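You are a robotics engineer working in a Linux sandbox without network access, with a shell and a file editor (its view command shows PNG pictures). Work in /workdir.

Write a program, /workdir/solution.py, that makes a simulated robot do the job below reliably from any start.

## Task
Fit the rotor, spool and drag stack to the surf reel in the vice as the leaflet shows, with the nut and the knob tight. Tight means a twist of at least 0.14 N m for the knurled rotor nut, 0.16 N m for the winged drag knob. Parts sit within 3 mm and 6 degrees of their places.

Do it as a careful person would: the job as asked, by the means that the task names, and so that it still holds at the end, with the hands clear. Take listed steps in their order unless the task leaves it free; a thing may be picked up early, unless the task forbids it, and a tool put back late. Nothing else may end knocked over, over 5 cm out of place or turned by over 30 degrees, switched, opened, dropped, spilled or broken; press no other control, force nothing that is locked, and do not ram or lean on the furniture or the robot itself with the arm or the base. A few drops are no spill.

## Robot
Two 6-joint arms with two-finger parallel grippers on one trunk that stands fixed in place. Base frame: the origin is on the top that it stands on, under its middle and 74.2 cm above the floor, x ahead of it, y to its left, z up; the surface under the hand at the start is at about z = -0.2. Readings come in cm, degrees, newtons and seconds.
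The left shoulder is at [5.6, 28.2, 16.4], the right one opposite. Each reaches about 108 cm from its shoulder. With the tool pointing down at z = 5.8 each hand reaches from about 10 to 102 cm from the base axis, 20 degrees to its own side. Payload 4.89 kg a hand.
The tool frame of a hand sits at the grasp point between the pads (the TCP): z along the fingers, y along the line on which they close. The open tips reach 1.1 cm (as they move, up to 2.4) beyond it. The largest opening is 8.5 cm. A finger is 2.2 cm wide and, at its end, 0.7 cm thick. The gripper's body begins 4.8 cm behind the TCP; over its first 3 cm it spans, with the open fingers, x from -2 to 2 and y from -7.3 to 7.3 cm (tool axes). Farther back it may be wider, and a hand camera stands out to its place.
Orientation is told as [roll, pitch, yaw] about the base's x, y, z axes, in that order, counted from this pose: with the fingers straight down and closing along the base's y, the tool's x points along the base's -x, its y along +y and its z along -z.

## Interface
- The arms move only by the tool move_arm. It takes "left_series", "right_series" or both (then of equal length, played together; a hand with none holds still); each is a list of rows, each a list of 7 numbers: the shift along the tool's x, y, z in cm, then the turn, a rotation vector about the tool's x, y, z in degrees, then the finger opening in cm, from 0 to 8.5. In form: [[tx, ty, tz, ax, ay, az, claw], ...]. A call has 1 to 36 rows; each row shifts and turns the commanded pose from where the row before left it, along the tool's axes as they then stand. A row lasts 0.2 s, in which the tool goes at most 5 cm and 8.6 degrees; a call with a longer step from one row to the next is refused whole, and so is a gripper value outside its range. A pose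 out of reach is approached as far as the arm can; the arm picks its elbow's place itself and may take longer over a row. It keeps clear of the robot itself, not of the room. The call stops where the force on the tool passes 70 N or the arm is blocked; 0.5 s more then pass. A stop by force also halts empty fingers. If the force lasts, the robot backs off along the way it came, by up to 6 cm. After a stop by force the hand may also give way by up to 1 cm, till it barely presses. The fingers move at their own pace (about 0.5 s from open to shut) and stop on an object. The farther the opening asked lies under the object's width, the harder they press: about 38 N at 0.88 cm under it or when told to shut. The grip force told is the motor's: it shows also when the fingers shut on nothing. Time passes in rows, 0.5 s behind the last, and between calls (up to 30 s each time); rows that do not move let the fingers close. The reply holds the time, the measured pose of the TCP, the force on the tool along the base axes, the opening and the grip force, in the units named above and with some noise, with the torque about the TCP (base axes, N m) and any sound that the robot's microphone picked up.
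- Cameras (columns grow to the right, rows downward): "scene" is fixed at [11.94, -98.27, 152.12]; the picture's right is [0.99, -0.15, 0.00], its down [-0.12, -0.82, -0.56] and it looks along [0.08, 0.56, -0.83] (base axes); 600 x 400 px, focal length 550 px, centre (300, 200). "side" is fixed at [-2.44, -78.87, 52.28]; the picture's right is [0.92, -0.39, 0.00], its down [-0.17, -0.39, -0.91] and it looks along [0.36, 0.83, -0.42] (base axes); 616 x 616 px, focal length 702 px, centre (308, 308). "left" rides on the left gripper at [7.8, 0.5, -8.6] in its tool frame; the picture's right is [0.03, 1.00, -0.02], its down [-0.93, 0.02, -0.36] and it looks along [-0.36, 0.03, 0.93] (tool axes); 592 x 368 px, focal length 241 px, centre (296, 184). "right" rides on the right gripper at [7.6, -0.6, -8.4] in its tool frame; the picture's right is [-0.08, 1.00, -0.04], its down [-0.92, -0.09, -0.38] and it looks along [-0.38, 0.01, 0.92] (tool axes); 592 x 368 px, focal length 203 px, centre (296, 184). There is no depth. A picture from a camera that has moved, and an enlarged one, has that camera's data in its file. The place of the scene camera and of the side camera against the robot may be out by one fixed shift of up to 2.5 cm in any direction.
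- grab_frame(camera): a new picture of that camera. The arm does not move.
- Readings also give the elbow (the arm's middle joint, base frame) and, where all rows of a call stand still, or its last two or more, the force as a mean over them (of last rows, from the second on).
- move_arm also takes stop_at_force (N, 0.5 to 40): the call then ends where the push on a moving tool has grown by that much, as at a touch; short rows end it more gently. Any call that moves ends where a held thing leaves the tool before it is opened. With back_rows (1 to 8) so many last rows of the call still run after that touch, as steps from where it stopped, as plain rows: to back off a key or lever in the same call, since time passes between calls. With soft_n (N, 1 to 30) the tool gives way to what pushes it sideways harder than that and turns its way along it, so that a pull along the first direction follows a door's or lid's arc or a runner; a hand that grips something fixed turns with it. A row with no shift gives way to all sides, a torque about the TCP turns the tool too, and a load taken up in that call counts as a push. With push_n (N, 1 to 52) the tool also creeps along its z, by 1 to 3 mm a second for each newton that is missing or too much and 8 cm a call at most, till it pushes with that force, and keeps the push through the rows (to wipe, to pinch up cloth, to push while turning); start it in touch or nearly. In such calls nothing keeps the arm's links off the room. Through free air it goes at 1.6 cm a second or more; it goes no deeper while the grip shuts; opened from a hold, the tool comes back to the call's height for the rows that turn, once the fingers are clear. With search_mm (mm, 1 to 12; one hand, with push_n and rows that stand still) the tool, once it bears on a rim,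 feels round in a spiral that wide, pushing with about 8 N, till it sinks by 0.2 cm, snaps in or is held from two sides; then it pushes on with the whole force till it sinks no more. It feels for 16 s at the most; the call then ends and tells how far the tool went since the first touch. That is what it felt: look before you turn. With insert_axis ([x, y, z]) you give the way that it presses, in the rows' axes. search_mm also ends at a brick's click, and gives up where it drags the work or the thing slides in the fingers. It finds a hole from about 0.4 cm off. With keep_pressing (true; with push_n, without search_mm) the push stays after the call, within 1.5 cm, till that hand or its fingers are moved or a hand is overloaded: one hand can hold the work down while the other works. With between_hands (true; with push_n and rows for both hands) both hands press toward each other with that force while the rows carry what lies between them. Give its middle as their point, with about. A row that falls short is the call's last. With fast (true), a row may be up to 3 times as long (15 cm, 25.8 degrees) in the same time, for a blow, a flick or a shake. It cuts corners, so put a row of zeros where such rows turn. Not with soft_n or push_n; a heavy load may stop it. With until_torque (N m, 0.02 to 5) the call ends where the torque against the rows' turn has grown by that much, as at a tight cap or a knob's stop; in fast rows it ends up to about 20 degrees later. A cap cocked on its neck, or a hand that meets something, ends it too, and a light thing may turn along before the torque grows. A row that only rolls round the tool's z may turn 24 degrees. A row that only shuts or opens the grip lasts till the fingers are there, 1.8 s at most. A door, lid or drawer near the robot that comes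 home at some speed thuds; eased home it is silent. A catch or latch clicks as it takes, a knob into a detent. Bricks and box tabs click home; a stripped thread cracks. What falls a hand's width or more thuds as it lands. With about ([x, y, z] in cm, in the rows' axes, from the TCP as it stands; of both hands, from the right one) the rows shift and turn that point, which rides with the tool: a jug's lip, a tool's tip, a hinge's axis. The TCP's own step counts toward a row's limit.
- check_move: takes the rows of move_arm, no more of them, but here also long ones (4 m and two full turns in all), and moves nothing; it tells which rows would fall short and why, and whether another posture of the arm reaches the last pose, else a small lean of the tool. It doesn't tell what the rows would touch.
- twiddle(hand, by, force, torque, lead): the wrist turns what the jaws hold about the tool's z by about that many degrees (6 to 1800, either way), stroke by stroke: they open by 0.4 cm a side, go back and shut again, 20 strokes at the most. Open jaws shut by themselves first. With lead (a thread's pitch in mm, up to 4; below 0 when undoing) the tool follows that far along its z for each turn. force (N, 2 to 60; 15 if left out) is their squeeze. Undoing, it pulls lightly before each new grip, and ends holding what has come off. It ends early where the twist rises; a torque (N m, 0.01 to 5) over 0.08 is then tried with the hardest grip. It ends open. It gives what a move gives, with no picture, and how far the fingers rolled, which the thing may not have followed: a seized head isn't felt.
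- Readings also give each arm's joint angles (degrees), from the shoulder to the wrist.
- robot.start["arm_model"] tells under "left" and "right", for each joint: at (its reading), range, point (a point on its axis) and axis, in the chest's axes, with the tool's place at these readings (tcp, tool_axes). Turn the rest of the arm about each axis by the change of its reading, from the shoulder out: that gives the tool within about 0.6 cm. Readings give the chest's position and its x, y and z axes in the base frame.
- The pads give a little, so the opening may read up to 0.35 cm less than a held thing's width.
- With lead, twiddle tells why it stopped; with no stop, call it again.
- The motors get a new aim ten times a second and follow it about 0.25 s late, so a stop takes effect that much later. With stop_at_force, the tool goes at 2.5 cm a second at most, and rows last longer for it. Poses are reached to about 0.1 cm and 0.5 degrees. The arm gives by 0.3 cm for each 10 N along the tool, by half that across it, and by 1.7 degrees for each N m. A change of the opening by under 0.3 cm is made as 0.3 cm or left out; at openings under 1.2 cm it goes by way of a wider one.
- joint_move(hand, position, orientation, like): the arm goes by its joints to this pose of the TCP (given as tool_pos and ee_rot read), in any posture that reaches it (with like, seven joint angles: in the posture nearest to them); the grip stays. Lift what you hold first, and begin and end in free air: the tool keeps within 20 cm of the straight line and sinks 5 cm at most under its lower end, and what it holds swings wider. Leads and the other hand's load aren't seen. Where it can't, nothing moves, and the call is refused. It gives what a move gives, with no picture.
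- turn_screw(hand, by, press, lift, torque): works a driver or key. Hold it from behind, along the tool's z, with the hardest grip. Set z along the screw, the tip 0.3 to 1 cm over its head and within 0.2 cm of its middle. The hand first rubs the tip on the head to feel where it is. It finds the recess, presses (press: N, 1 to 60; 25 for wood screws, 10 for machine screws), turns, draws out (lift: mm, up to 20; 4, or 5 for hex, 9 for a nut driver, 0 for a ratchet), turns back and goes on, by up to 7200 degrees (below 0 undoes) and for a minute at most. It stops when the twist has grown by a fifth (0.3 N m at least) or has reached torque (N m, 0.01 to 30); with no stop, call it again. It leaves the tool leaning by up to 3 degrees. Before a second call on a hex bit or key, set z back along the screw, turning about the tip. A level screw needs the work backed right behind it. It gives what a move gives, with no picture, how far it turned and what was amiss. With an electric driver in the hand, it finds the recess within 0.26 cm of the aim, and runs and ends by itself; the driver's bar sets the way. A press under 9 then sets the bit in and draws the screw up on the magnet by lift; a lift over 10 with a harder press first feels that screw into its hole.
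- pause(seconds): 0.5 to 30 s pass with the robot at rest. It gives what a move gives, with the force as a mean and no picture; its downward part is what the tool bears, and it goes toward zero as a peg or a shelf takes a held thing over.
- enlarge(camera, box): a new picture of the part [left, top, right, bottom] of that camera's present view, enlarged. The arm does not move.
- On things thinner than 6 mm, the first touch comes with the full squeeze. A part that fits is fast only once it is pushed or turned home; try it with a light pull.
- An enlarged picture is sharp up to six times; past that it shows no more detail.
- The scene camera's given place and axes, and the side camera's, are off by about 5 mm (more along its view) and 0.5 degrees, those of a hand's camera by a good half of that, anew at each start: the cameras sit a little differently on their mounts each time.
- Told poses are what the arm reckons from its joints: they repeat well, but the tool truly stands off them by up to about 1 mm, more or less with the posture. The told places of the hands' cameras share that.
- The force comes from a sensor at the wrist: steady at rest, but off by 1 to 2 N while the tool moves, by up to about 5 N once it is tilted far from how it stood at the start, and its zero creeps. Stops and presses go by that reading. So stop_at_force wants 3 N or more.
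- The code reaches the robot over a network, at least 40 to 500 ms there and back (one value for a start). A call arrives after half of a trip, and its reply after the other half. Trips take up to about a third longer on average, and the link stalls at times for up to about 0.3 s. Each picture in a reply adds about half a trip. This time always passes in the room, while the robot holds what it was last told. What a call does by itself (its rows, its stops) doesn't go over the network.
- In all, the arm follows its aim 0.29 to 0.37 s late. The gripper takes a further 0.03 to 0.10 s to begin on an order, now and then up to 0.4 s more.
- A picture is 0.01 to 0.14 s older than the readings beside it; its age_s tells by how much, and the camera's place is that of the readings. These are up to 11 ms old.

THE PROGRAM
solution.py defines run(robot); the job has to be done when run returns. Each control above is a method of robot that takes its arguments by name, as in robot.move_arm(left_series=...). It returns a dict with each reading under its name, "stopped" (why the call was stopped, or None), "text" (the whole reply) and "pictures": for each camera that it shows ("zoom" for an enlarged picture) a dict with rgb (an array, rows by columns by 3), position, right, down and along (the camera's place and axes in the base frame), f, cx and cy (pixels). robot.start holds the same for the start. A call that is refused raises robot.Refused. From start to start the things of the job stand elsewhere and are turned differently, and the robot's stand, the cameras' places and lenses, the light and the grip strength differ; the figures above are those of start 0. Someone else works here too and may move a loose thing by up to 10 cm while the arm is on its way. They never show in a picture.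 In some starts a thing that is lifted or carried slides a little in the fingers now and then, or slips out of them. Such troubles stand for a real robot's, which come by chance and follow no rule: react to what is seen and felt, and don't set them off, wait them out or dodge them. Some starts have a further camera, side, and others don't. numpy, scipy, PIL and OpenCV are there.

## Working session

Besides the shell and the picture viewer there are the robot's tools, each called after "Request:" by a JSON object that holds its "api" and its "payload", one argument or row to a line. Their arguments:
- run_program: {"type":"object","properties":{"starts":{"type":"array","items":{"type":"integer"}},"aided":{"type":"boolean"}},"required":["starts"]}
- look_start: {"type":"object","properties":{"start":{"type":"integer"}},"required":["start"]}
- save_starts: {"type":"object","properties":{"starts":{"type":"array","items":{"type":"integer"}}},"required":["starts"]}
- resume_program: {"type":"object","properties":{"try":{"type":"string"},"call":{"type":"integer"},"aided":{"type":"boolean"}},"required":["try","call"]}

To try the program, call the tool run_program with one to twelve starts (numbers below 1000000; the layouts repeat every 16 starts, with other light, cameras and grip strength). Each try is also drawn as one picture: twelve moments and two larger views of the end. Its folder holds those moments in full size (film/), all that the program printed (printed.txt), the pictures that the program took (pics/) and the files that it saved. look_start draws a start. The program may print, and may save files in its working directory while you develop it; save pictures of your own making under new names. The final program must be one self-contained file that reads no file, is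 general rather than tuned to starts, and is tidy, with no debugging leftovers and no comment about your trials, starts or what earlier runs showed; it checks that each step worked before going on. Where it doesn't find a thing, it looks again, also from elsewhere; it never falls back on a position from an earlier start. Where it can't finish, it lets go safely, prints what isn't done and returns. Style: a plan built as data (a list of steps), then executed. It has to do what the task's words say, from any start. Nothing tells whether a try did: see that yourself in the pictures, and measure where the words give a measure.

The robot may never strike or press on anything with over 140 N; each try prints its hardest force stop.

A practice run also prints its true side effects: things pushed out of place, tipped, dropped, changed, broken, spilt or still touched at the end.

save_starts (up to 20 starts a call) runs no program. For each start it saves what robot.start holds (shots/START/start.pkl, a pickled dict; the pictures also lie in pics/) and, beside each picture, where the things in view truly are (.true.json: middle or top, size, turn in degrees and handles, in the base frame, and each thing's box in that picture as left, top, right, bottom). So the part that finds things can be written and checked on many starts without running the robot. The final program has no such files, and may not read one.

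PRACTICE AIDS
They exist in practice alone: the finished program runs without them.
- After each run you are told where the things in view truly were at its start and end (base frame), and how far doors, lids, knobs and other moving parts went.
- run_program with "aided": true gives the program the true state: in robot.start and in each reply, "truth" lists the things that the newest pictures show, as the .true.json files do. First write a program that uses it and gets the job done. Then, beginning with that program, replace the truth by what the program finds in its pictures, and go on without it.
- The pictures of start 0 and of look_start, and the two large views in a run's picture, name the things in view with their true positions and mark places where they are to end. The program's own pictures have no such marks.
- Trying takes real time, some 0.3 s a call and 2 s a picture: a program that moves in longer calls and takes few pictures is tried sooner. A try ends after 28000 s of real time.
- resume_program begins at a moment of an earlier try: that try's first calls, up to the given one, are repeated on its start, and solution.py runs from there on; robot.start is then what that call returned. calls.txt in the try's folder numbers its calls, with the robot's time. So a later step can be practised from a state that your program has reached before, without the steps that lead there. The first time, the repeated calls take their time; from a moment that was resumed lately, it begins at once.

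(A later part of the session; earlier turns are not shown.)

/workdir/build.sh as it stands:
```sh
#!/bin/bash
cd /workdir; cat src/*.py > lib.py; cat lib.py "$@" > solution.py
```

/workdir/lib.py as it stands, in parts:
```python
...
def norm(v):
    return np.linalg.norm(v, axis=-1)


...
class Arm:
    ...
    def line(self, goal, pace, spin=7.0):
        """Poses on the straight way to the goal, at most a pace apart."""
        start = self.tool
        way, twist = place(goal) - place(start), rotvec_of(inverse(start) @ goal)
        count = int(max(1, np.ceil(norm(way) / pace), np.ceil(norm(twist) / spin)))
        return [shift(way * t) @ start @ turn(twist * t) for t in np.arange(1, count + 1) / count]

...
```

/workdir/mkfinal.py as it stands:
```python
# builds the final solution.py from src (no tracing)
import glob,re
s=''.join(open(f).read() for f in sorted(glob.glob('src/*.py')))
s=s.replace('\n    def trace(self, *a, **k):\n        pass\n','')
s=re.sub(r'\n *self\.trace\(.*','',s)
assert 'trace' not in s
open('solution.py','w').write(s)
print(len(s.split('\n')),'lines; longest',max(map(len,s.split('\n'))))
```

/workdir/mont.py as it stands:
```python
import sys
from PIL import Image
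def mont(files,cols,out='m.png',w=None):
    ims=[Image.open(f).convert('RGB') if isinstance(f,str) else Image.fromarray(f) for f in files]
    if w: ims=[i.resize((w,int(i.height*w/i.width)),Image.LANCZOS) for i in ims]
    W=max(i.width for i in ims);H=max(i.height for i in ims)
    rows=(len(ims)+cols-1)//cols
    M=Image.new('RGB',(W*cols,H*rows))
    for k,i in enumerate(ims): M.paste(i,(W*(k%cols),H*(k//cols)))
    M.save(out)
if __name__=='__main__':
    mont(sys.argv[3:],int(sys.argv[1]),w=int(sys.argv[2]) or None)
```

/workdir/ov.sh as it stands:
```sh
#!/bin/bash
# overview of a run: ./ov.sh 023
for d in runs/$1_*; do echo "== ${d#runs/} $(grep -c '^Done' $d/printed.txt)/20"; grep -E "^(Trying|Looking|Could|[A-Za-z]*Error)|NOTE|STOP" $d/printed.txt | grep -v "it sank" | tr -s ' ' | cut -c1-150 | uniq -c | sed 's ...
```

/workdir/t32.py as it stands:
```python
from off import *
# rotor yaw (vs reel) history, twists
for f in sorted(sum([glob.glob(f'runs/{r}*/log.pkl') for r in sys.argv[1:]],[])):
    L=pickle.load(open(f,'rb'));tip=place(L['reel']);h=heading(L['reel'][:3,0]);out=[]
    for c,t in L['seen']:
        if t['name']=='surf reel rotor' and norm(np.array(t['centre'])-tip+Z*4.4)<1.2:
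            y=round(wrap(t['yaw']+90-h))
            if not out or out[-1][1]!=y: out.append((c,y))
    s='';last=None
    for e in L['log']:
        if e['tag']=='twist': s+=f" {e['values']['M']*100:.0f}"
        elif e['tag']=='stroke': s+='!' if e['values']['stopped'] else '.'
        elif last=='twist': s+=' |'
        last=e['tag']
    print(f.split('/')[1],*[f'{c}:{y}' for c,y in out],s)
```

Request:
{"api": "run_program", "payload": {
  "starts": [7008,204,205,206,207],
  "aided": true
}}

```text
start 7008: the program ran to its end; ended at 1417 s after 702 calls; force stops 0; side effects: none; picture: runs/068_start7008/film.png
truly, at the start (base frame, cm): pinion bearing middle [23.6, -10.8, 0.9], turned -33.0 degrees; roller clutch middle [33.2, -3.6, 0.5], turned -152.0 degrees; clutch hood middle [37.7, -36.6, 0.6], turned -1.0 degrees; surf reel rotor middle [39.2, -17.2, 3.4], turned 160.0 degrees; click wheel middle [43.8, 10.5, 0.1], turned 13.0 degrees; surf reel spool middle [25.3, -20.1, 2.6], turned -43.0 degrees; carbon drag disc middle [29.8, 13.8, 1.4], turned -92.0 degrees; steel drag disc middle [28.2, 20.2, 1.4], turned 109.0 degrees; carbon drag disc middle [35.1, 21.8, 1.4], turned -87.0 degrees; bronze drag disc middle [26.7, 26.8, 1.4], turned 98.0 degrees; carbon drag disc middle [36.6, 15.3, 1.4], turned 118.0 degrees; pressure plate middle [33.6, 28.4, 1.6], turned -63.0 degrees; knurled rotor nut middle [26.6, -4.6, 0.4], turned 18.0 degrees; winged drag knob middle [36.9, 38.9, 0.8], turned -111.0 degrees; leaflet middle [60.1, 1.0, 12.9], turned -81.0 degrees; white parts board middle [28.6, 20.4, 0.6], turned -77.0 degrees
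truly, at the end (base frame, cm): pinion bearing middle [28.8, -0.4, 8.7], turned -34.0 degrees; roller clutch middle [28.8, -0.4, 9.9], turned -161.0 degrees; clutch hood middle [28.9, -0.4, 9.6], turned 5.0 degrees; surf reel rotor middle [29.6, -0.3, 11.9], turned -84.0 degrees; click wheel middle [28.8, -0.4, 12.9], turned 17.0 degrees; surf reel spool middle [28.8, -0.4, 13.3], turned 88.0 degrees; carbon drag disc middle [28.8, -0.4, 14.3], turned -86.0 degrees; steel drag disc middle [28.8, -0.4, 13.9], turned -38.0 degrees; carbon drag disc middle [28.8, -0.4, 14.0], turned -20.0 degrees; bronze drag disc middle [28.8, -0.4, 14.2], turned -148.0 degrees; carbon drag disc middle [28.8, -0.4, 13.7], turned 135.0 degrees; pressure plate middle [28.8, -0.4, 14.7], turned -146.0 degrees; knurled rotor nut middle [28.8, -0.4, 11.8], turned 17.0 degrees; winged drag knob middle [28.8, -0.4, 16.2], turned -105.0 degrees

start 204: the program ran to its end; ended at 1529 s after 736 calls; force stops 0; side effects: none; picture: runs/068_start204/film.png
truly, at the start (base frame, cm): pinion bearing middle [15.9, -19.6, 0.3], turned 171.0 degrees; roller clutch middle [13.5, 7.2, -0.1], turned 173.0 degrees; clutch hood middle [27.2, -17.0, 0.9], turned 130.0 degrees; surf reel rotor middle [34.0, -12.0, 2.8], turned 26.0 degrees; click wheel middle [39.5, 35.3, -0.5], turned -113.0 degrees; surf reel spool middle [22.9, -12.5, 2.1], turned -179.0 degrees; carbon drag disc middle [36.9, 18.8, 0.8], turned -112.0 degrees; steel drag disc middle [35.9, 12.1, 0.8], turned -117.0 degrees; carbon drag disc middle [31.0, 26.5, 0.8], turned -116.0 degrees; bronze drag disc middle [30.0, 19.9, 0.8], turned 72.0 degrees; carbon drag disc middle [29.0, 13.2, 0.8],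 turned -118.0 degrees; pressure plate middle [38.0, 25.4, 1.0], turned 70.0 degrees; knurled rotor nut middle [23.8, 16.5, 0.6], turned 40.0 degrees; winged drag knob middle [5.6, 10.7, 0.3], turned 29.0 degrees; leaflet middle [56.5, 8.4, 12.4], turned -80.0 degrees; white parts board middle [30.4, 19.8, 0.1], turned -99.0 degrees
truly, at the end (base frame, cm): pinion bearing middle [26.9, -0.1, 8.1], turned -94.0 degrees; roller clutch middle [26.9, -0.1, 9.3], turned 165.0 degrees; clutch hood middle [26.9, -0.1, 9.1], turned 118.0 degrees; surf reel rotor middle [27.6, 0.0, 11.3], turned -81.0 degrees; click wheel middle [26.9, -0.2, 12.3], turned -103.0 degrees; surf reel spool middle [26.8, -0.2, 12.7], turned 161.0 degrees; carbon drag disc middle [26.8, -0.2, 13.2], turned -149.0 degrees; steel drag disc middle [26.9, -0.2, 13.3], turned -173.0 degrees; carbon drag disc middle [26.8, -0.2, 13.8], turned -124.0 degrees; bronze drag disc middle [26.9, -0.1, 13.6], turned -38.0 degrees; carbon drag disc middle [26.8, -0.1, 13.5], turned -107.0 degrees; pressure plate middle [26.9, -0.2, 14.2], turned -175.0 degrees; knurled rotor nut middle [26.9, -0.2, 11.2], turned -4.0 degrees; winged drag knob middle [26.9, -0.2, 15.7], turned 30.0 degrees

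start 205: the program ran to its end; ended at 1286 s after 709 calls; force stops 0; side effects: none; picture: runs/068_start205/film.png
truly, at the start (base frame, cm): pinion bearing middle [24.4, -9.6, 1.0], turned -95.0 degrees; roller clutch middle [46.2, -4.2, 0.7], turned 70.0 degrees; clutch hood middle [29.7, -26.9, 1.2], turned 13.0 degrees; surf reel rotor middle [44.0, -17.6, 2.7], turned -113.0 degrees; click wheel middle [33.8, 12.4, -0.2], turned -158.0 degrees; carbon drag disc middle [41.0, 19.5, 1.1], turned 98.0 degrees; steel drag disc middle [33.5, 32.6, 1.1], turned -74.0 degrees; carbon drag disc middle [33.8, 26.0, 1.1], turned -100.0 degrees; bronze drag disc middle [33.9, 19.3, 1.1], turned -78.0 degrees; carbon drag disc middle [40.8, 26.2, 1.1], turned 81.0 degrees; pressure plate middle [40.5, 32.9, 1.3], turned -79.0 degrees; knurled rotor nut middle [50.1, 17.4, 0.1], turned -82.0 degrees; winged drag knob middle [48.2, 9.6, 0.6], turned -125.0 degrees; leaflet middle [62.3, 0.5, 12.7], turned -97.0 degrees; white parts board middle [34.1, 26.0, 0.4], turned -88.0 degrees; white parts board middle [31.0, -18.1, 0.2], turned -95.0 degrees
truly, at the end (base frame, cm): pinion bearing middle [32.5, 2.7, 8.4], turned -150.0 degrees; roller clutch middle [32.5, 2.7, 9.6], turned 73.0 degrees; clutch hood middle [32.5, 2.7, 9.4], turned 22.0 degrees; surf reel rotor middle [33.2, 2.6, 11.6], turned -98.0 degrees; click wheel middle [32.5, 2.7, 12.6], turned -160.0 degrees; surf reel spool middle [32.5, 2.7, 13.0], turned 7.0 degrees; carbon drag disc middle [32.5, 2.7, 14.1], turned -108.0 degrees; steel drag disc middle [32.5, 2.7, 13.6], turned 176.0 degrees; carbon drag disc middle [32.5, 2.7, 13.5], turned 57.0 degrees; bronze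 drag disc middle [32.5, 2.7, 13.9], turned -69.0 degrees; carbon drag disc middle [32.5, 2.7, 13.8], turned 179.0 degrees; pressure plate middle [32.5, 2.7, 14.5], turned -29.0 degrees; knurled rotor nut middle [32.5, 2.7, 11.5], turned -89.0 degrees; winged drag knob middle [32.5, 2.7, 16.0], turned -124.0 degrees

start 206: the program ran to its end; ended at 1237 s after 664 calls; force stops 0; side effects: none; picture: runs/068_start206/film.png
truly, at the start (base frame, cm): pinion bearing middle [20.5, -10.2, 1.0], turned 25.0 degrees; roller clutch middle [12.9, -8.7, 0.6], turned 22.0 degrees; clutch hood middle [41.5, -14.5, 0.8], turned 12.0 degrees; surf reel rotor middle [2.9, -19.7, 2.8], turned -83.0 degrees; click wheel middle [29.1, 25.1, 1.0], turned 25.0 degrees; surf reel spool middle [40.3, -25.0, 2.6], turned 132.0 degrees; carbon drag disc middle [36.1, 14.8, 1.5], turned -71.0 degrees; steel drag disc middle [42.3, 22.2, 1.5], turned -74.0 degrees; carbon drag disc middle [35.4, 21.5, 1.5], turned -81.0 degrees; bronze drag disc middle [43.0, 15.5, 1.5], turned -93.0 degrees; carbon drag disc middle [34.7, 28.2, 1.5], turned 99.0 degrees; pressure plate middle [41.8, 28.8, 1.7], turned -70.0 degrees; knurled rotor nut middle [16.4, 4.7, 0.5], turned 176.0 degrees; winged drag knob middle [23.6, 2.2, 1.0], turned 171.0 degrees; leaflet middle [57.4, 1.7, 13.1], turned -93.0 degrees; white parts board middle [35.7, 21.5, 0.8], turned -85.0 degrees
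truly, at the end (base frame, cm): pinion bearing middle [27.4, -0.6, 8.8], turned 26.0 degrees; roller clutch middle [27.3, -0.6, 10.0], turned 19.0 degrees; clutch hood middle [27.4, -0.5, 9.8], turned 14.0 degrees; surf reel rotor middle [28.1, -0.6, 12.0], turned -94.0 degrees; click wheel middle [27.4, -0.6, 13.0], turned 35.0 degrees; surf reel spool middle [27.4, -0.6, 13.5], turned 128.0 degrees; carbon drag disc middle [27.3, -0.6, 14.2], turned -47.0 degrees; steel drag disc middle [27.3, -0.6, 14.1], turned 3.0 degrees; carbon drag disc middle [27.4, -0.5, 14.5], turned -72.0 degrees; bronze drag disc middle [27.3, -0.6, 14.4], turned -92.0 degrees; carbon drag disc middle [27.4, -0.6, 13.9], turned -163.0 degrees; pressure plate middle [27.4, -0.6, 14.9], turned 120.0 degrees; knurled rotor nut middle [27.3, -0.6, 11.9], turned 170.0 degrees; winged drag knob middle [27.3, -0.6, 16.4], turned 166.0 degrees

start 207: the program ran to its end; ended at 1355 s after 645 calls; force stops 0; side effects: none; picture: runs/068_start207/film.png
truly, at the start (base frame, cm): pinion bearing middle [22.2, -7.1, 0.4], turned 62.0 degrees; roller clutch middle [43.8, -16.2, 0.0], turned -116.0 degrees; clutch hood middle [33.7, -26.0, 0.9], turned 34.0 degrees; surf reel rotor middle [25.5, -24.2, 2.9], turned 54.0 degrees; click wheel middle [18.0, -2.3, -0.4], turned 104.0 degrees; surf reel spool middle [10.3, -24.8, 1.4], turned 62.0 degrees; carbon drag disc middle [39.8, 13.5, 0.9], turned -86.0 degrees; steel drag disc middle [31.0, 17.7, 0.9], turned -78.0 degrees; carbon drag disc middle [37.6, 19.9, 0.9], turned -45.0 degrees; bronze drag disc middle [33.1, 11.4, 0.9], turned 131.0 degrees; carbon drag disc middle [29.0, 24.1, 0.9], turned 127.0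 degrees; pressure plate middle [35.6, 26.2, 1.1], turned -84.0 degrees; knurled rotor nut middle [44.0, -9.8, -0.1], turned -39.0 degrees; winged drag knob middle [3.1, 22.8, 0.4], turned 123.0 degrees; leaflet middle [57.8, -5.8, 12.5], turned -94.0 degrees; white parts board middle [31.4, 17.8, 0.2], turned -72.0 degrees
truly, at the end (base frame, cm): pinion bearing middle [28.1, -0.6, 8.2], turned 67.0 degrees; roller clutch middle [28.1, -0.6, 9.4], turned -120.0 degrees; clutch hood middle [28.1, -0.6, 9.1], turned 42.0 degrees; surf reel rotor middle [28.8, -0.7, 11.4], turned -92.0 degrees; click wheel middle [28.1, -0.7, 12.4], turned 126.0 degrees; surf reel spool middle [28.1, -0.6, 12.8], turned -170.0 degrees; carbon drag disc middle [28.1, -0.6, 13.6], turned -119.0 degrees; steel drag disc middle [28.1, -0.6, 13.4], turned -66.0 degrees; carbon drag disc middle [28.1, -0.6, 13.9], turned 43.0 degrees; bronze drag disc middle [28.1, -0.6, 13.7], turned 7.0 degrees; carbon drag disc middle [28.1, -0.6, 13.3], turned -176.0 degrees; pressure plate middle [28.1, -0.6, 14.3], turned 122.0 degrees; knurled rotor nut middle [28.1, -0.6, 11.3], turned -63.0 degrees; winged drag knob middle [28.1, -0.6, 15.8], turned 124.0 degrees
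```

```bash
cd /workdir && ./build.sh; python mkfinal.py; cmp solution.py old/final_066.py && echo same; ./ov.sh 068 | cut -c1-160; python t32.py 068; python - <<'E'
rows=[l.split() for l in open('runs/067_start7008/calls.txt')]
t=0;out=''
for n,s,_,k in rows:
    d=float(s)-t;t=float(s)
    if int(n)%40==1: out+=f'\n{n}: '
    out+={'enlarge':'E ','grab_frame':'G ','pause':'p '}.get(k) or f'{d:.1f} '
print(out)
E
```

```text
2216 lines; longest 128
same
== 068_start204 20/20
Trying again: the winged drag knob does not go over the shaft.
== 068_start205 20/20
== 068_start206 20/20
== 068_start207 20/20
== 068_start7008 20/20
Looking again: the roller clutch has been moved.
 NOTE 366 heard: thud
 STOP 366 stopped in row 7 (left hand): the held thing left the tool; the comman [ 25.55 -19.67 25.84]
Looking again: a part slipped out of the fingers.
068_start204 157:0 286:-53 315:-1 ............! 18 22 22 23 |! 34 |............! 24 28 |
068_start205 221:0 ............! 16 22 23 |...........! 18 21 26 27 |
068_start206 162:0 ............! 13 21 20 22 26 |...........! 22 24 27 |
068_start207 155:0 ............! 9 12 15 15 22 25 |............! 21 27 |
068_start7008 174:-1 ............! 16 16 20 22 |...........! 18 24 26 |

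1: 4.4 1.6 G E 2.2 G E 4.9 4.6 G E 2.1 G E 3.4 G E 2.3 G E 4.5 4.7 G E 3.6 G E 8.7 E 2.1 E 2.8 E 2.7 E 2.9 E 2.1 E 8.2 
41: 5.5 E 2.1 E 2.8 E 2.8 E 2.9 E 2.1 E 11.7 E 3.1 E 10.8 1.7 3.2 1.2 1.1 1.2 E 1.9 1.3 1.2 1.6 3.2 1.3 E 1.5 1.2 1.2 2.6 4.1 1.4 2.2 E 4.2 E 
81: 3.6 E 18.0 3.2 1.2 1.1 1.2 E 2.3 1.4 1.1 1.9 3.2 1.5 E 1.3 1.2 1.2 2.5 4.4 1.3 2.2 2.3 4.0 2.2 1.8 3.3 E 3.7 E 3.8 3.2 1.2 1.2 1.1 E 2.3 1.4 1.1 1.7 
121: 4.5 1.6 E 1.4 1.1 1.2 2.6 4.6 1.4 2.2 1.4 4.0 2.5 1.8 2.1 E 3.6 E 11.4 3.2 1.2 1.1 1.2 E 2.9 1.4 1.3 1.6 5.0 1.6 E 1.3 E 1.3 1.2 1.2 2.7 4.2 1.4 1.8 
161: 3.4 3.8 2.5 1.8 2.7 E 3.5 E 2.6 E 2.7 E 17.2 3.1 1.2 E 2.1 1.3 1.2 2.8 3.0 1.6 E 1.3 1.1 1.2 2.6 2.7 1.4 2.0 4.3 2.9 2.6 1.6 1.9 3.8 1.1 1.2 1.2 1.8 
201: 2.2 1.4 2.8 1.2 1.1 1.2 1.4 2.5 1.4 2.8 1.3 1.1 1.2 1.3 2.6 1.4 2.8 1.2 1.1 1.2 1.4 2.6 1.8 2.8 1.1 1.2 1.2 1.4 2.6 1.4 2.7 1.2 1.2 1.2 1.4 2.5 1.4 2.8 1.2 1.1 
241: 1.2 1.4 2.6 1.3 2.8 1.2 1.1 1.2 1.4 3.0 1.8 2.7 1.2 1.2 1.1 1.4 2.6 1.8 2.8 1.2 1.2 1.1 1.4 2.6 1.3 2.8 1.3 1.4 2.6 1.8 2.8 1.3 1.2 1.2 1.3 3.0 1.8 2.8 1.2 1.2 
281: 1.1 1.8 1.1 1.4 p 1.4 0.9 p 1.0 p 1.0 p 1.0 p 1.3 2.0 3.1 3.2 2.2 1.6 1.7 E 3.7 E 6.0 3.4 1.4 7.9 5.6 2.2 1.8 2.1 E 3.1 E 2.5 2.7 1.2 1.2 1.2 
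321: 1.3 0.9 1.4 p 1.4 0.9 p 1.0 p 1.0 p 1.0 p 1.0 p 1.4 2.0 2.3 3.1 2.2 1.6 1.8 E 3.8 E 6.4 5.5 E 3.5 E 3.5 3.2 1.2 1.1 1.2 E 1.8 1.4 1.2 1.8 
361: 3.5 1.4 E 1.3 1.2 1.1 2.6 2.4 1.4 1.9 1.4 3.0 2.6 1.5 2.1 E 3.5 E 3.8 3.3 1.1 1.2 1.2 E 2.4 2.0 1.4 1.6 8.0 1.7 E 1.3 1.2 1.1 2.7 3.4 1.4 1.8 2.3 2.0 
401: 2.7 1.3 3.4 E 3.1 E 3.8 3.2 1.2 1.1 1.2 E 1.8 1.5 1.7 1.5 4.3 1.4 E 1.3 2.6 1.3 1.7 E 2.0 E 3.4 E 5.7 3.1 1.2 1.2 1.2 E 1.9 1.4 1.5 1.7 4.0 1.6 
441: E 1.2 1.2 1.2 2.4 1.3 1.7 E 2.4 E 3.7 E 4.6 3.0 1.1 1.2 1.2 E 1.8 1.4 1.6 1.4 3.6 1.4 E 1.3 1.1 1.2 2.5 1.4 1.6 E 7.1 E 8.3 1.4 E 7.0 3.2 1.1 
481: 1.2 1.2 E 1.8 2.1 1.6 1.6 9.1 1.4 E 1.2 2.5 1.3 1.6 E 2.6 E 3.3 E 3.7 3.2 1.2 1.1 1.2 E 1.9 1.4 1.5 1.4 3.8 1.6 E 1.3 1.2 1.2 2.3 1.4 1.6 E 5.1 
521: E 3.7 E 3.5 3.2 1.1 1.2 1.2 E 2.2 2.1 1.8 1.4 4.2 1.7 E 1.3 1.4 1.1 2.5 1.4 1.6 1.3 2.2 2.6 1.4 5.9 E 3.7 E 5.4 3.1 1.2 1.2 1.2 E 2.3 1.0 1.2 1.6 
561: 4.5 1.6 E 1.2 1.2 1.2 2.5 1.4 1.4 3.4 1.6 2.7 1.4 8.1 1.0 2.8 1.1 1.2 1.2 1.5 2.9 2.0 2.8 1.2 1.1 1.2 1.8 2.6 2.2 2.8 1.1 1.2 1.2 1.6 3.8 2.0 2.8 1.2 1.1 1.2 
601: 1.6 2.5 1.6 2.8 1.1 1.2 1.2 1.5 2.6 1.4 2.8 1.1 1.2 1.2 1.5 2.6 1.6 2.8 1.2 1.2 1.2 1.6 4.2 1.5 2.8 1.2 1.7 2.6 1.4 2.8 1.1 1.2 1.4 1.6 3.4 1.8 2.7 1.2 1.2 1.2 
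641: 1.6 3.8 1.3 2.8 1.2 1.1 1.2 1.6 2.6 1.8 2.7 1.2 1.2 1.2 1.6 2.4 1.4 p 1.6 1.0 p 1.0 p 0.9 p 1.6 1.4 3.4 1.6 2.3 1.3 6.9 
```

```bash
cd /workdir && sed -n 555,560p runs/067_start7008/calls.txt; for d in runs/068_*; do c=$(grep "gripped" $d/printed.txt | tail -1 | sed 's/.* c\([0-9]*\) .*/\1/'); grep gripped $d/printed.txt | tail -1; sed -n "$((c-1)),${c}p" $d/calls.txt | tr '\n' ' '; echo; done; cat > solution.py <<'E'
def run(robot):
    print(robot.start["stopped"])
    print("\n".join(line[:150] for line in robot.start["text"].split("\n") if "left" in line[:12] or "stop" in line))
E
```

```text
555 1055.9 s move_arm
556 1056.0 s enlarge
557 1058.3 s move_arm
558 1059.3 s move_arm
559 1060.5 s move_arm
560 1062.1 s move_arm
  [156 c617 t1291] gripped w=1.01 F=[0.9 0.1 0.7] g=42.5
616 1289.8 s move_arm 617 1291.3 s move_arm 
  [138 c592 t1087] gripped w=0.99 F=[ 0.1 -0.8  2.7] g=33.7
591 1086.0 s move_arm 592 1087.3 s move_arm 
  [133 c552 t1037] gripped w=4.18 F=[-0.3 -0.4  3. ] g=31.6
551 1035.4 s move_arm 552 1037.3 s move_arm 
  [126 c529 t1127] gripped w=1.0 F=[ 0.7 -0.3  2.1] g=44.0
528 1125.8 s move_arm 529 1127.3 s move_arm 
  [155 c591 t1214] gripped w=1.0 F=[-1.9 -0.5  2.3] g=40.9
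590 1213.0 s move_arm 591 1214.4 s move_arm 
```

Request:
{"api": "resume_program", "payload": {
  "try": "067_start7008",
  "call": 558,
  "aided": true
}}

```text
start 7008: the program ran to its end; ended at 1059 s after 0 calls; force stops 1, the hardest at 70 N; side effects: dg knob is still touched; picture: runs/069_start7008/film.png
truly, at the start (base frame, cm): pinion bearing middle [23.6, -10.8, 0.9], turned -33.0 degrees; roller clutch middle [33.2, -3.6, 0.5], turned -152.0 degrees; clutch hood middle [37.7, -36.6, 0.6], turned -1.0 degrees; surf reel rotor middle [39.2, -17.2, 3.4], turned 160.0 degrees; click wheel middle [43.8, 10.5, 0.1], turned 13.0 degrees; surf reel spool middle [25.3, -20.1, 2.6], turned -43.0 degrees; carbon drag disc middle [29.8, 13.8, 1.4], turned -92.0 degrees; steel drag disc middle [28.2, 20.2, 1.4], turned 109.0 degrees; carbon drag disc middle [35.1, 21.8, 1.4], turned -87.0 degrees; bronze drag disc middle [26.7, 26.8, 1.4], turned 98.0 degrees; carbon drag disc middle [36.6, 15.3, 1.4], turned 118.0 degrees; pressure plate middle [33.6, 28.4, 1.6], turned -63.0 degrees; knurled rotor nut middle [26.6, -4.6, 0.4], turned 18.0 degrees; winged drag knob middle [36.9, 38.9, 0.8], turned -111.0 degrees; leaflet middle [60.1, 1.0, 12.9], turned -81.0 degrees; white parts board middle [28.6, 20.4, 0.6], turned -77.0 degrees
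truly, at the end (base frame, cm): pinion bearing middle [28.8, -0.4, 8.7], turned -27.0 degrees; roller clutch middle [28.8, -0.4, 9.9], turned -85.0 degrees; clutch hood middle [28.8, -0.4, 9.6], turned -5.0 degrees; surf reel rotor middle [29.6, -0.3, 11.9], turned -83.0 degrees; click wheel middle [28.8, -0.4, 12.9], turned 5.0 degrees; surf reel spool middle [28.8, -0.4, 13.3], turned 158.0 degrees; carbon drag disc middle [28.8, -0.4, 13.7], turned -51.0 degrees; steel drag disc middle [28.8, -0.4, 13.9], turned 37.0 degrees; carbon drag disc middle [28.8, -0.4, 14.3], turned -89.0 degrees; bronze drag disc middle [28.8, -0.4, 14.2], turned -109.0 degrees; carbon drag disc middle [28.8, -0.4, 14.0], turned 109.0 degrees; pressure plate middle [28.8, -0.4, 14.7], turned 22.0 degrees; knurled rotor nut middle [28.8, -0.4, 11.8], turned 2.0 degrees; winged drag knob middle [37.0, 38.9, 0.8], turned -110.0 degrees; white parts board middle [28.6, 20.4, 0.6], turned -77.0 degrees; leaflet middle [60.1, 1.0, 12.9], turned -81.0 degrees
stopped in row 2 (left hand): the force on the tool passed its limit at 70 N (the readings are from after the stop); the commanded pose is now the measured one
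left_tool_pos: [37.02, 38.92, 3.46]
left_ee_rot: [0.0, 0.4, -110.2]
left_force: [-1.7, 0.1, 0.1]
left_mean force: [-3.74, -0.83, 4.79]
left_moment: [0.04, -0.31, 0.01]
left_grip_width: 1.0
left_grasp_force: 40.5
left_joint angles: [-19.5, -8.2, 0.0, 150.1, 142.1, 90.3, -129.7]
left_elbow: [0.51, 39.3, 58.51]
left joints allow a turn about the tool's z of: [40.0, -300.0]
stops so far: 1, the hardest at 70 N
stopped in row 2 (left hand): the force on the tool passed its limit at 70 N (the readings are from after the stop); the commanded pose is now the mea
```

```bash
cd /workdir && ./build.sh; python mkfinal.py; sed -n '/^class Grip/,/^class Part/p' src/b2_parts.py | cut -c1-170; grep -n "^KNOB" -A9 src/b2_parts.py; grep -n "Grip(" src/b2_parts.py | cut -c1-170 | head -30; grep -h "TRUE" runs/068_start7008/printed.txt | tail -4 | cut -c1-170
```

```text
2216 lines; longest 128
class Grip:
    """A way to hold a part: its width there, the heights between which the fingertips end, the hand's turns."""
    width: float
    low: float
    high: float = np.inf
    yaws: tuple = tuple(range(0, 360, 10))
    aside: tuple = (0, 0)
    demerit: float = 0.0
    floor: float = -0.47   # how low the corners of slanting pads may come
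    ahead: float = 0.5     # how far towards those corners the hold may be

    def tool(self, yaw, tilt, floor):
        """The tool's pose in the part's frame, or None if the fingertips cannot get low enough above this floor."""
        ahead = np.clip(tilt / 40, -self.ahead, self.ahead)
        height = max(self.low, max(floor, self.floor) + (1.1 - abs(ahead)) * abs(np.sin(np.radians(tilt))))
        if height > self.high:
            return None
        return hand_down([*self.aside, height], yaw) @ turn(Y * tilt) @ shift([ahead, 0, -finger_reach(self.width)])


class Pinch(Grip):
    """A hold on a thin part that lies flat, where only the low corners of slanting pads get down beside it."""

    def tool(self, yaw, tilt, floor):
        if floor < -0.3 or not 30 <= abs(tilt) <= 40:
            return None
        return hand_down(Z * self.low, yaw) @ turn(Y * tilt) @ shift([np.sign(tilt), 0, -finger_reach(self.width)])


class Dab(Grip):
    """Shut fingertips set on top of a part, to drag it out of a place where they cannot get round it."""

    def tool(self, yaw, tilt, floor):
        return hand_down([*self.aside, self.low], yaw) @ turn(Y * tilt) @ shift([np.sign(tilt), 0, -finger_reach(0)])


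@dataclass(frozen=True, eq=False)
class Part:
260:KNOB = Part(
261-    "winged drag knob", 2.1, 2.3,
262-    (ring(1.81, .95), ring(1.54, .95), ring(2.1, .79, FAR), ring(2.09, .62, NEAR), *rectangle(1.85, .47, Z * 2.22, FAR)),
263-    (Band(1.81, 2.1, .9, BLACK), Band(1.5, 1.81, .95, GOLD)),
264-    (*(Grip(.98, 1.25, 1.8, (0, 180), (x, 0), .4 * x * x, floor=1.2) for x in (0, 1, -1, 1.6, -1.6)),
265-     Grip(3.7, 1.25, 1.8, (90, 270), demerit=.4, floor=1.1), Grip(4.2, .35, .55, demerit=.8)),
266-    yaws=tuple(range(0, 180, 10)), telltales=(Band(.5, 1.3, .95, Colour(saturation=(0, .3))),), recognised_at=.3)
267-
268-# How the parts look and are held when they have fallen over.
269-CLUTCH_RACE = drum_edges(1.36, 0, 1.2, (1.36, .62), (1.36,), rough=.04)
--
277:KNOB_UNDERSIDE = (ring(2.09, .62, FAR), ring(2.1, .79, NEAR), ring(1.27, 0, NEAR, .02), ring(1.27, .5, NEAR, .02),
278-                  ring(.3, .13, FAR, .02))
279-TOPPLED = {
280-    BEARING: [BEARING.lying(1.1, drum_edges(1.1, 0, .8, *[(1.1, .93, .7)] * 2), (Belt(1.1, 0, .8, SILVER),), [.4])],
281-    CLUTCH: [CLUTCH.lying(1.38, CLUTCH_RACE + CLUTCH_SLEEVE, (Belt(1.36, 0, 1.2, SILVER),), [.6]),
282-             CLUTCH.upturned(CLUTCH_RACE, (Band(.75, 1.34, 0, SILVER), Band(.54, .75, 0, SILVER)), Grip(2.72, .7, 1.1))],
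283-    HOOD: [HOOD.lying(1.9, HOOD_SHELL, (Belt(1.9, 0, 1.7, ORANGE),), [1]),
284-           HOOD.upturned(HOOD_SHELL, (Band(1.2, 1.9, 0, ORANGE),), Grip(3.8, .9, 1.3))],
285-    ROTOR: [replace(replace(ROTOR, height=2.1).lying(2.7, ROTOR_HUB, (Belt(2.7, 0, 2, BLUE),), [], swing=X * 56),
286-                    grips=(Grip(2.1, 4.1, 4.6, (90, 270)),))],
191:        grips = tuple(Grip(width or 2 * middle, z - .6, z - .25, (0, 180), (x, 0), demerit=.3 * rank)
220:RIM_GRIPS = Grip(3.28, -.35, -.2), Grip(3.28, -.35, -.2, demerit=1.2, ahead=.8), Pinch(3.28, .2, demerit=2)
224:    (Band(.93, 1.1, .8, SILVER), Band(.7, .93, .8, SEAL), Band(.52, .7, .8, SILVER)), (Grip(2.2, .25, .55),))
228:    (Band(.75, 1.34, 1.2, SILVER), Band(.54, .75, 1.5, GOLD)), (Grip(2.72, .45, .8),))
232:    (Band(.8, 1.9, 1.8, ORANGE),), (Grip(3.8, .9, 1.3),))
238:    (Band(.58, 2.7, 2.2, BLUE),), tuple(Grip(.89, 4, 4.5, (0, 180), (0, y)) for y in (3.87, -3.87)),
244:    (Band(.58, 1.08, 1.4, GOLD),), (Grip(2.2, .5, 1),), telltales=(Band(1.55, 1.9, .8, PALE),))
248:    (Band(.42, 1.03, .8, GREEN),), (Grip(2.2, .2, .55),))
252:    (Band(1.86, 2.98, 4.3, SILVER),), (Grip(5.9, 3.4, 3.8),))
264:    (*(Grip(.98, 1.25, 1.8, (0, 180), (x, 0), .4 * x * x, floor=1.2) for x in (0, 1, -1, 1.6, -1.6)),
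265:     Grip(3.7, 1.25, 1.8, (90, 270), demerit=.4, floor=1.1), Grip(4.2, .35, .55, demerit=.8)),
282:             CLUTCH.upturned(CLUTCH_RACE, (Band(.75, 1.34, 0, SILVER), Band(.54, .75, 0, SILVER)), Grip(2.72, .7, 1.1))],
284:           HOOD.upturned(HOOD_SHELL, (Band(1.2, 1.9, 0, ORANGE),), Grip(3.8, .9, 1.3))],
286:                    grips=(Grip(2.1, 4.1, 4.6, (90, 270)),))],
290:            SPOOL.upturned(SPOOL_UNDERSIDE, (Band(2.7, 3.05, 0, GOLD),), Grip(6.1, 3.2, 3.7))],
291:    PLATE: [PLATE.upturned(PLATE_UNDERSIDE, (Band(.4, 1.65, 0, RED),), Grip(3.28, .25, .4, ahead=.9), Y * 104)],
293:           KNOB.upturned(KNOB_UNDERSIDE, (Band(.5, 2, .3, DARK),), Grip(4.2, 1, 1.3), Y * 105)],
  [149 c569 t1173] held support=0.87 colour=0.99 d=[ 0.05 -0.06  0.03] r=[ 0.61 -0.21 -0.1 ] at [28.97 -0.35 17.18] tilt 0.9 yaw -98.0 TRUE [28.9, -0.3] 17.1 tilt 1 yaw -
  [152 c583 t1197] inspect support=0.9 colour=0.87 foot=-0.08 stance=0.0 at [37.03 38.91 -0.4 ] tilt 0.6 yaw -110.8 TRUE [36.9, 38.9] -0.3 tilt 0 yaw -111.0
  [154 c589 t1211] hover support=0.82 at [37.02 38.92 -0.4 ] tilt 0.0 yaw -110.8 TRUE [36.9, 38.9] -0.3 tilt 0 yaw -111.0
  [156 c596 t1223] held support=0.84 colour=0.79 d=[-0.01  0.08  0.01] r=[-0.96 -0.83  0.3 ] at [28.89 -0.45 17.28] tilt 1.2 yaw -113.7 TRUE [28.8, -0.4] 17.3 tilt 0 yaw 
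```

```bash
cd /workdir && grep -B26 -A10 "knob does not go" runs/068_start204/printed.txt | cut -c1-165 | tr -s ' '; echo ......; grep -B22 -m1 "disc does not go" runs/063_start6208/printed.txt | cut -c1-165 | tr -s ' '; echo .....; grep -B3 -A6 -m1 "beside the pinion" runs/063_start6208/printed.txt | cut -c1-165| tr -s ' '
```

```text
 [126 c537 t1046] down hit=True foot=-0.45 F=[ 0.3 -0.3 1.6]
 [127 c542 t1056] pressed excess=-0.17 F=[-1.1 0.8 8.1]
Done: fit the pressure plate.
 [128 c547 t1067] inspect support=0.83 colour=0.86 foot=0.06 stance=0.0 at [ 5.54 10.69 -0.83] tilt 0.3 yaw -150.0 TRUE [5.6, 10.7] -0.9 tilt 0 yaw 29.0
 [129 c552 t1088] inspect support=0.83 colour=0.68 foot=-0.01 stance=0.0 at [ 5.51 10.73 -0.9 ] tilt 0.3 yaw -150.4 TRUE [5.6, 10.7] -0.9 tilt 0 yaw 29.0
 [130 c552 t1088] grasp cost=0.97 side=right tilt=10.0 swing=None kind=Grip
 [131 c558 t1107] hover support=0.7 at [ 5.5 10.72 -0.9 ] tilt 0.0 yaw -150.4 TRUE [5.6, 10.7] -0.9 tilt 0 yaw 29.0
 [132 c560 t1111] gripped w=1.01 F=[-0.1 -0.7 3.1] g=43.1
 [133 c565 t1120] held support=0.41 colour=0.0 d=[0.08 0.08 0.06] r=[-0.63 1.77 -1.3 ] at [26.8 -0.06 16.69] tilt 1.8 yaw -154.2 TRUE [26.9, -0.1] 16.8 tilt 0 yaw
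 [134 c565 t1120] slid support=0.47 colour=0.0 d=[0.72 0.15 0.25] r=[-2.25 10.11 -1.16] at [26.17 -0.27 16.62] tilt 10.2 yaw -154.4 TRUE [26.9, -0.1] 16.8 tilt 0 ya
 [135 c567 t1123] held support=0.46 colour=0.0 d=[0.03 0.01 0.03] r=[-0.11 1.7 1.17] at [26.69 -0.21 16.65] tilt 1.8 yaw -156.7 TRUE [27.2, -0.1] 16.5 tilt 10 ya
 [136 c567 t1123] slid support=0.46 colour=0.0 d=[0.03 0.01 0.03] r=[-0.11 1.7 1.17] at [26.69 -0.21 16.65] tilt 1.8 yaw -156.7 TRUE [27.2, -0.1] 16.5 tilt 10 ya
 [137 c571 t1130] down hit=True foot=-0.15 F=[-0.7 0.5 0.6]
 [138 c572 t1148] searched foot=-0.18 F=[-3.5 1.8 8. ] text=None
 [139 c574 t1149] held support=0.39 colour=0.0 d=[0.02 0.01 0.02] r=[-0.25 1.99 -0.14] at [26.87 -0.24 16.37] tilt 2.2 yaw -155.1 TRUE [27.4, -0.1] 16.2 tilt 12 ya
 [140 c574 t1149] slid support=0.39 colour=0.0 d=[0.02 0.01 0.02] r=[-0.25 1.99 -0.14] at [26.87 -0.24 16.37] tilt 2.2 yaw -155.1 TRUE [27.4, -0.1] 16.2 tilt 12 ya
 [141 c578 t1156] down hit=True foot=-0.14 F=[-0.6 0.8 0.8]
 [142 c579 t1174] searched foot=-0.16 F=[-3.2 -1.3 5.9] text=None
 [143 c581 t1175] held support=0.38 colour=0.0 d=[ 0. -0.01 0.01] r=[-0.16 1.45 0.29] at [26.86 -0.1 16.45] tilt 1.5 yaw -154.7 TRUE [27.3, 0.0] 16.3 tilt 12 
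 [144 c581 t1175] slid support=0.38 colour=0.09 d=[2.06 0.08 0.64] r=[-2.24 25.67 1.04] at [24.99 -0.93 15.76] tilt 25.7 yaw -155.8 TRUE [27.3, 0.0] 16.3 tilt 12 y
 [145 c585 t1183] down hit=True foot=-0.13 F=[-0.4 0.4 0.8]
 [146 c586 t1200] searched foot=-0.16 F=[-2.7 -2. 5.4] text=None
 [147 c588 t1202] held support=0.39 colour=0.0 d=[ 0.01 -0.03 0.01] r=[0.04 1.91 1. ] at [26.88 -0.1 16.46] tilt 1.6 yaw -157.0 TRUE [27.4, 0.1] 16.3 tilt 12 yaw
 [148 c588 t1202] slid support=0.41 colour=0.06 d=[ 2.08 -0.01 0.75] r=[ 0.53 27.2 -0.53] at [25.02 -0.95 15.65] tilt 26.9 yaw -156.5 TRUE [27.4, 0.1] 16.3 tilt 1
 [149 c592 t1209] down hit=True foot=-0.14 F=[-0.8 0.2 0.8]
 [150 c593 t1227] searched foot=-0.18 F=[-1.7 -0.3 7.9] text=None
Trying again: the winged drag knob does not go over the shaft.
 [151 c609 t1259] inspect support=0.75 colour=0.69 foot=0.08 stance=0.0 at [ 6.22 10.92 -0.81] tilt 0.9 yaw -149.0 TRUE [6.3, 11.0] -0.9 tilt 0 yaw 30.0
 [152 c609 t1259] inspect support=0.66 colour=0.97 foot=0.68 stance=137.0 at [ 6.55 10.09 -0.21] tilt 5.5 yaw -59.6 TRUE [6.3, 11.0] -0.9 tilt 0 yaw 30.0
 [153 c609 t1259] inspect support=0.64 colour=0.81 foot=-0.31 stance=180.0 at [ 6.28 11.07 -1.2 ] tilt 13.8 yaw 5.3 TRUE [6.3, 11.0] -0.9 tilt 0 yaw 30.0
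 [154 c609 t1259] grasp cost=1.44 side=right tilt=58.0 swing=None kind=Grip
 [155 c615 t1287] hover support=0.84 at [ 6.23 10.94 -0.81] tilt 0.0 yaw -149.0 TRUE [6.3, 11.0] -0.9 tilt 0 yaw 30.0
 [156 c617 t1291] gripped w=1.01 F=[0.9 0.1 0.7] g=42.5
 [157 c622 t1300] held support=0.41 colour=0.1 d=[-0.03 0.09 0. ] r=[-0.84 -0.23 -1.35] at [26.85 -0.12 16.68] tilt 1.6 yaw -155.3 TRUE [26.9, -0.2] 16.6 tilt 0 
 [158 c622 t1300] slid support=0.54 colour=0.1 d=[0.09 0.19 0.61] r=[-1.58 19.57 -1.92] at [26.29 -0.27 16.46] tilt 19.6 yaw -155.2 TRUE [26.9, -0.2] 16.6 tilt 0 ya
 [159 c624 t1303] held support=0.54 colour=0.1 d=[0.01 0.04 0. ] r=[-0.77 0.11 -0.56] at [26.78 -0.11 16.68] tilt 0.9 yaw -155.2 TRUE [26.9, -0.2] 16.3 tilt 20 ya
 [160 c624 t1303] slid support=0.54 colour=0.1 d=[0.01 0.04 0. ] r=[-0.77 0.11 -0.56] at [26.78 -0.11 16.68] tilt 0.9 yaw -155.2 TRUE [26.9, -0.2] 16.3 tilt 20 ya
......
 [149 c569 t1097] seated support=0.86 colour=0.99 at [22.87 49.26 14.32] tilt 0.0 yaw -8.8 TRUE [22.9, 49.3] 14.4 tilt 0 yaw 95.0
Done: fit the bronze drag disc.
 [150 c573 t1103] inspect support=0.93 colour=0.99 foot=1.65 stance=0.0 at [29.21 71.54 1.51] tilt 0.5 yaw -3.4 TRUE [29.1, 71.4] 1.6 tilt 0 yaw -87.0
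 [151 c573 t1103] grasp cost=0.28 side=left tilt=10.0 swing=None kind=Grip
 [152 c579 t1114] hover support=0.89 at [29.2 71.54 1.46] tilt 0.0 yaw -3.4 TRUE [29.1, 71.4] 1.6 tilt 0 yaw -87.0
 [153 c581 t1117] gripped w=3.23 F=[0. 0.6 0.9] g=29.6
 [154 c586 t1125] held support=0.86 colour=0.99 d=[-0.03 0.03 -0.03] r=[-0.64 -1.25 -0.4 ] at [22.95 49.34 17.47] tilt 1.5 yaw 36.4 TRUE [22.9, 49.3] 17.6 tilt 1 y
 [155 c590 t1131] down hit=True foot=-0.12 F=[-0.3 0.3 2.3]
 STOP 591 stopped in row 2 (left hand): it sank and bears again, or is held from [22.96 49.12 18.3 ]
 [156 c591 t1136] searched foot=-0.14 F=[-0.1 0.9 1.3] text=stopped in row 2 (left hand): it sank and bears again, or is held from two sides; the commanded pose i
 [157 c593 t1137] held support=0.86 colour=0.99 d=[-0.01 -0.01 -0.01] r=[0.05 0.11 0.14] at [22.88 49.29 17.43] tilt 0.1 yaw 36.2 TRUE [22.8, 49.3] 17.5 tilt 1 yaw 
 [158 c597 t1143] down hit=True foot=-0.12 F=[-0.5 0. 2.2]
 STOP 598 stopped in row 2 (left hand): it sank and bears again, or is held from [23.19 49.27 18.34]
 [159 c598 t1150] searched foot=-0.09 F=[-0.8 0.5 1.4] text=stopped in row 2 (left hand): it sank and bears again, or is held from two sides; the commanded pose i
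 [160 c600 t1151] held support=0.89 colour=0.99 d=[-0.01 -0.02 -0. ] r=[0.14 0.07 0.27] at [22.93 49.25 17.43] tilt 0.4 yaw 36.0 TRUE [22.8, 49.2] 17.5 tilt 1 yaw 
 [161 c604 t1157] down hit=True foot=-0.12 F=[ 0. -0.2 2.1]
 STOP 605 stopped in row 2 (left hand): it sank and bears again, or is held from [23.02 49.12 18.29]
 [162 c605 t1164] searched foot=-0.14 F=[-0.2 0.9 2. ] text=stopped in row 2 (left hand): it sank and bears again, or is held from two sides; the commanded pose i
 [163 c607 t1165] held support=0.87 colour=0.99 d=[ 0.01 0.02 -0.01] r=[-0.21 -0.27 -0.26] at [22.92 49.31 17.43] tilt 0.2 yaw 36.3 TRUE [22.8, 49.3] 17.5 tilt 1 y
 [164 c611 t1171] down hit=True foot=-0.09 F=[-0.4 0.2 2.1]
 STOP 612 stopped in row 2 (left hand): it sank and bears again, or is held from [23.04 49.5 18.31]
 [165 c612 t1177] searched foot=-0.11 F=[0.2 0.1 2.6] text=stopped in row 2 (left hand): it sank and bears again, or is held from two sides; the commanded pose is n
Trying again: the carbon drag disc does not go over the shaft.
.....
 [3 c49 t96] inspect support=1.0 colour=0.99 foot=0.68 stance=0.0 at [17.71 38.82 0.54] tilt 0.3 yaw 2.7 TRUE [17.7, 38.8] 0.8 tilt 0 yaw -33.0
 [4 c49 t96] grasp cost=3.06 side=left tilt=40.0 swing=None kind=Grip
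 [5 c55 t109] hover support=1.0 at [17.71 38.83 0.54] tilt 0.0 yaw 2.7 TRUE [17.7, 38.8] 0.8 tilt 0 yaw -33.0
Trying again: the fingers met something beside the pinion bearing.
 [6 c64 t123] inspect support=1.0 colour=0.99 foot=0.73 stance=0.0 at [17.76 38.82 0.59] tilt 0.0 yaw 3.3 TRUE [17.7, 38.8] 0.8 tilt 0 yaw -33.0
 [7 c64 t123] inspect support=0.85 colour=0.98 foot=1.03 stance=90.0 at [16.91 38.25 0.89] tilt 75.7 yaw 34.7 TRUE [17.7, 38.8] 0.8 tilt 0 yaw -33.0
 [8 c64 t123] grasp cost=3.24 side=left tilt=32.0 swing=None kind=Grip
 [9 c70 t142] hover support=0.5 at [17.76 38.82 0.59] tilt 0.0 yaw 3.3 TRUE [17.7, 38.8] 0.8 tilt 0 yaw -33.0
 [10 c72 t145] gripped w=2.16 F=[0.7 0.1 1.9] g=30.0
 [11 c77 t153] held support=0.51 colour=0.42 d=[ 0.01 -0.01 -0.02] r=[ 0.52 1.25 -0.34] at [22.93 49.24 17.45] tilt 1.4 yaw 51.0 TRUE [22.8, 49.2] 17.6 tilt 0 yaw 
```

```bash
cd /workdir; cat > t68.py <<'E'
# 'slid' fits against the truth; shallow stops at the shaft
import re,glob,numpy as np
num=r'\[([^\]]*)\]'
def P(l):
    m=re.search(r'support=(\S+) colour=(\S+) .* at '+num+r' tilt (\S+) yaw \S+ TRUE '+num+r' (\S+) tilt (\S+)',l)
    if not m: return None
    at=np.array(m[3].split(),float);tr=np.array(m[5].split(','),float)
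    return float(m[1]),float(m[2]),round(float(np.linalg.norm(at[:2]-tr)),2),round(float(m[4])-float(m[7]))
for f in sorted(glob.glob('runs/0[3-6]*/printed.txt')):
    if int(f[5:8])<35: continue
    L=open(f).read().split('\n');last=-9
    for i,l in enumerate(L):
        part=lambda:next((x.split()[-2]+' '+x.split()[-1] for x in L[i:] if x.startswith('Done')),'?')
        if '] slid' in l and P(l) and P(L[i-1]):
            a,b=P(L[i-1]),P(l)
            if a!=b and (abs(a[2]-b[2])>.12 or abs(a[3]-b[3])>3): print(f[5:-12],part(),'held',a,'slid',b,'GOOD' if b[2]+abs(b[3])/20<a[2]+abs(a[3])/20 else 'BAD')
E
python t68.py; python lg.py 068_start204 3 592 133 134 157
```

```text
035_start137 pinion bearing. held (0.41, 0.47, 0.14, 2) slid (0.96, 0.88, 0.01, 0) GOOD
035_start137 click wheel. held (0.53, 0.98, 0.1, 0) slid (0.87, 0.99, 0.05, 7) BAD
035_start137 drag knob. held (0.57, 0.36, 0.1, 2) slid (0.66, 0.14, 0.88, 28) BAD
035_start137 drag knob. held (0.57, 0.11, 0.34, -27) slid (0.62, 0.13, 0.3, -22) GOOD
035_start137 drag knob. held (0.59, 0.12, 0.33, -21) slid (0.87, 0.37, 0.48, -1) GOOD
037_start133 reel rotor. held (0.61, 1.0, 0.56, -2) slid (0.85, 1.0, 0.71, -1) BAD
037_start140 reel spool. held (0.54, 1.0, 0.22, -1) slid (0.73, 1.0, 0.03, 0) GOOD
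039_start134 reel rotor. held (0.19, 0.29, 1.29, -17) slid (0.31, 0.32, 1.38, -10) GOOD
040_start149 drag knob. held (0.42, 0.19, 0.25, -1) slid (0.47, 0.01, 1.84, 22) BAD
040_start149 drag knob. held (0.55, 0.03, 1.23, -24) slid (0.55, 0.2, 0.19, -10) GOOD
040_start152 pinion bearing. held (0.39, 0.59, 0.22, 1) slid (0.8, 0.94, 0.07, 0) GOOD
040_start156 drag knob. held (0.44, 0.0, 0.04, 2) slid (0.5, 0.0, 0.65, 10) BAD
040_start159 drag knob. held (0.49, 0.27, 0.23, 2) slid (0.61, 0.36, 0.04, 8) BAD
050_start3001 click wheel. held (0.63, 0.99, 0.16, 0) slid (0.89, 0.99, 0.02, 1) GOOD
050_start3014 drag knob. held (0.61, 0.3, 0.07, 1) slid (0.63, 0.3, 0.57, 3) BAD
051_start172 drag knob. held (0.32, 0.0, 0.11, 2) slid (0.54, 0.02, 0.8, 14) BAD
052_start184 click wheel. held (0.47, 0.84, 0.11, 0) slid (0.9, 0.99, 0.3, 4) BAD
064_start6013 reel spool. held (0.37, 0.98, 0.3, 2) slid (0.77, 1.0, 0.09, 0) GOOD
068_start204 drag knob. held (0.41, 0.0, 0.11, 2) slid (0.47, 0.0, 0.75, 10) BAD
068_start204 drag knob. held (0.38, 0.0, 0.45, -10) slid (0.38, 0.09, 2.49, 14) BAD
068_start204 drag knob. held (0.39, 0.0, 0.56, -10) slid (0.41, 0.06, 2.6, 15) BAD
068_start204 drag knob. held (0.41, 0.1, 0.09, 2) slid (0.54, 0.1, 0.61, 20) BAD
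068_start207 reel rotor. held (0.2, 0.58, 0.97, -13) slid (0.33, 0.54, 0.57, -4) GOOD
068_start7008 reel rotor. held (0.64, 1.0, 0.64, -1) slid (0.8, 1.0, 0.77, 0) BAD
```

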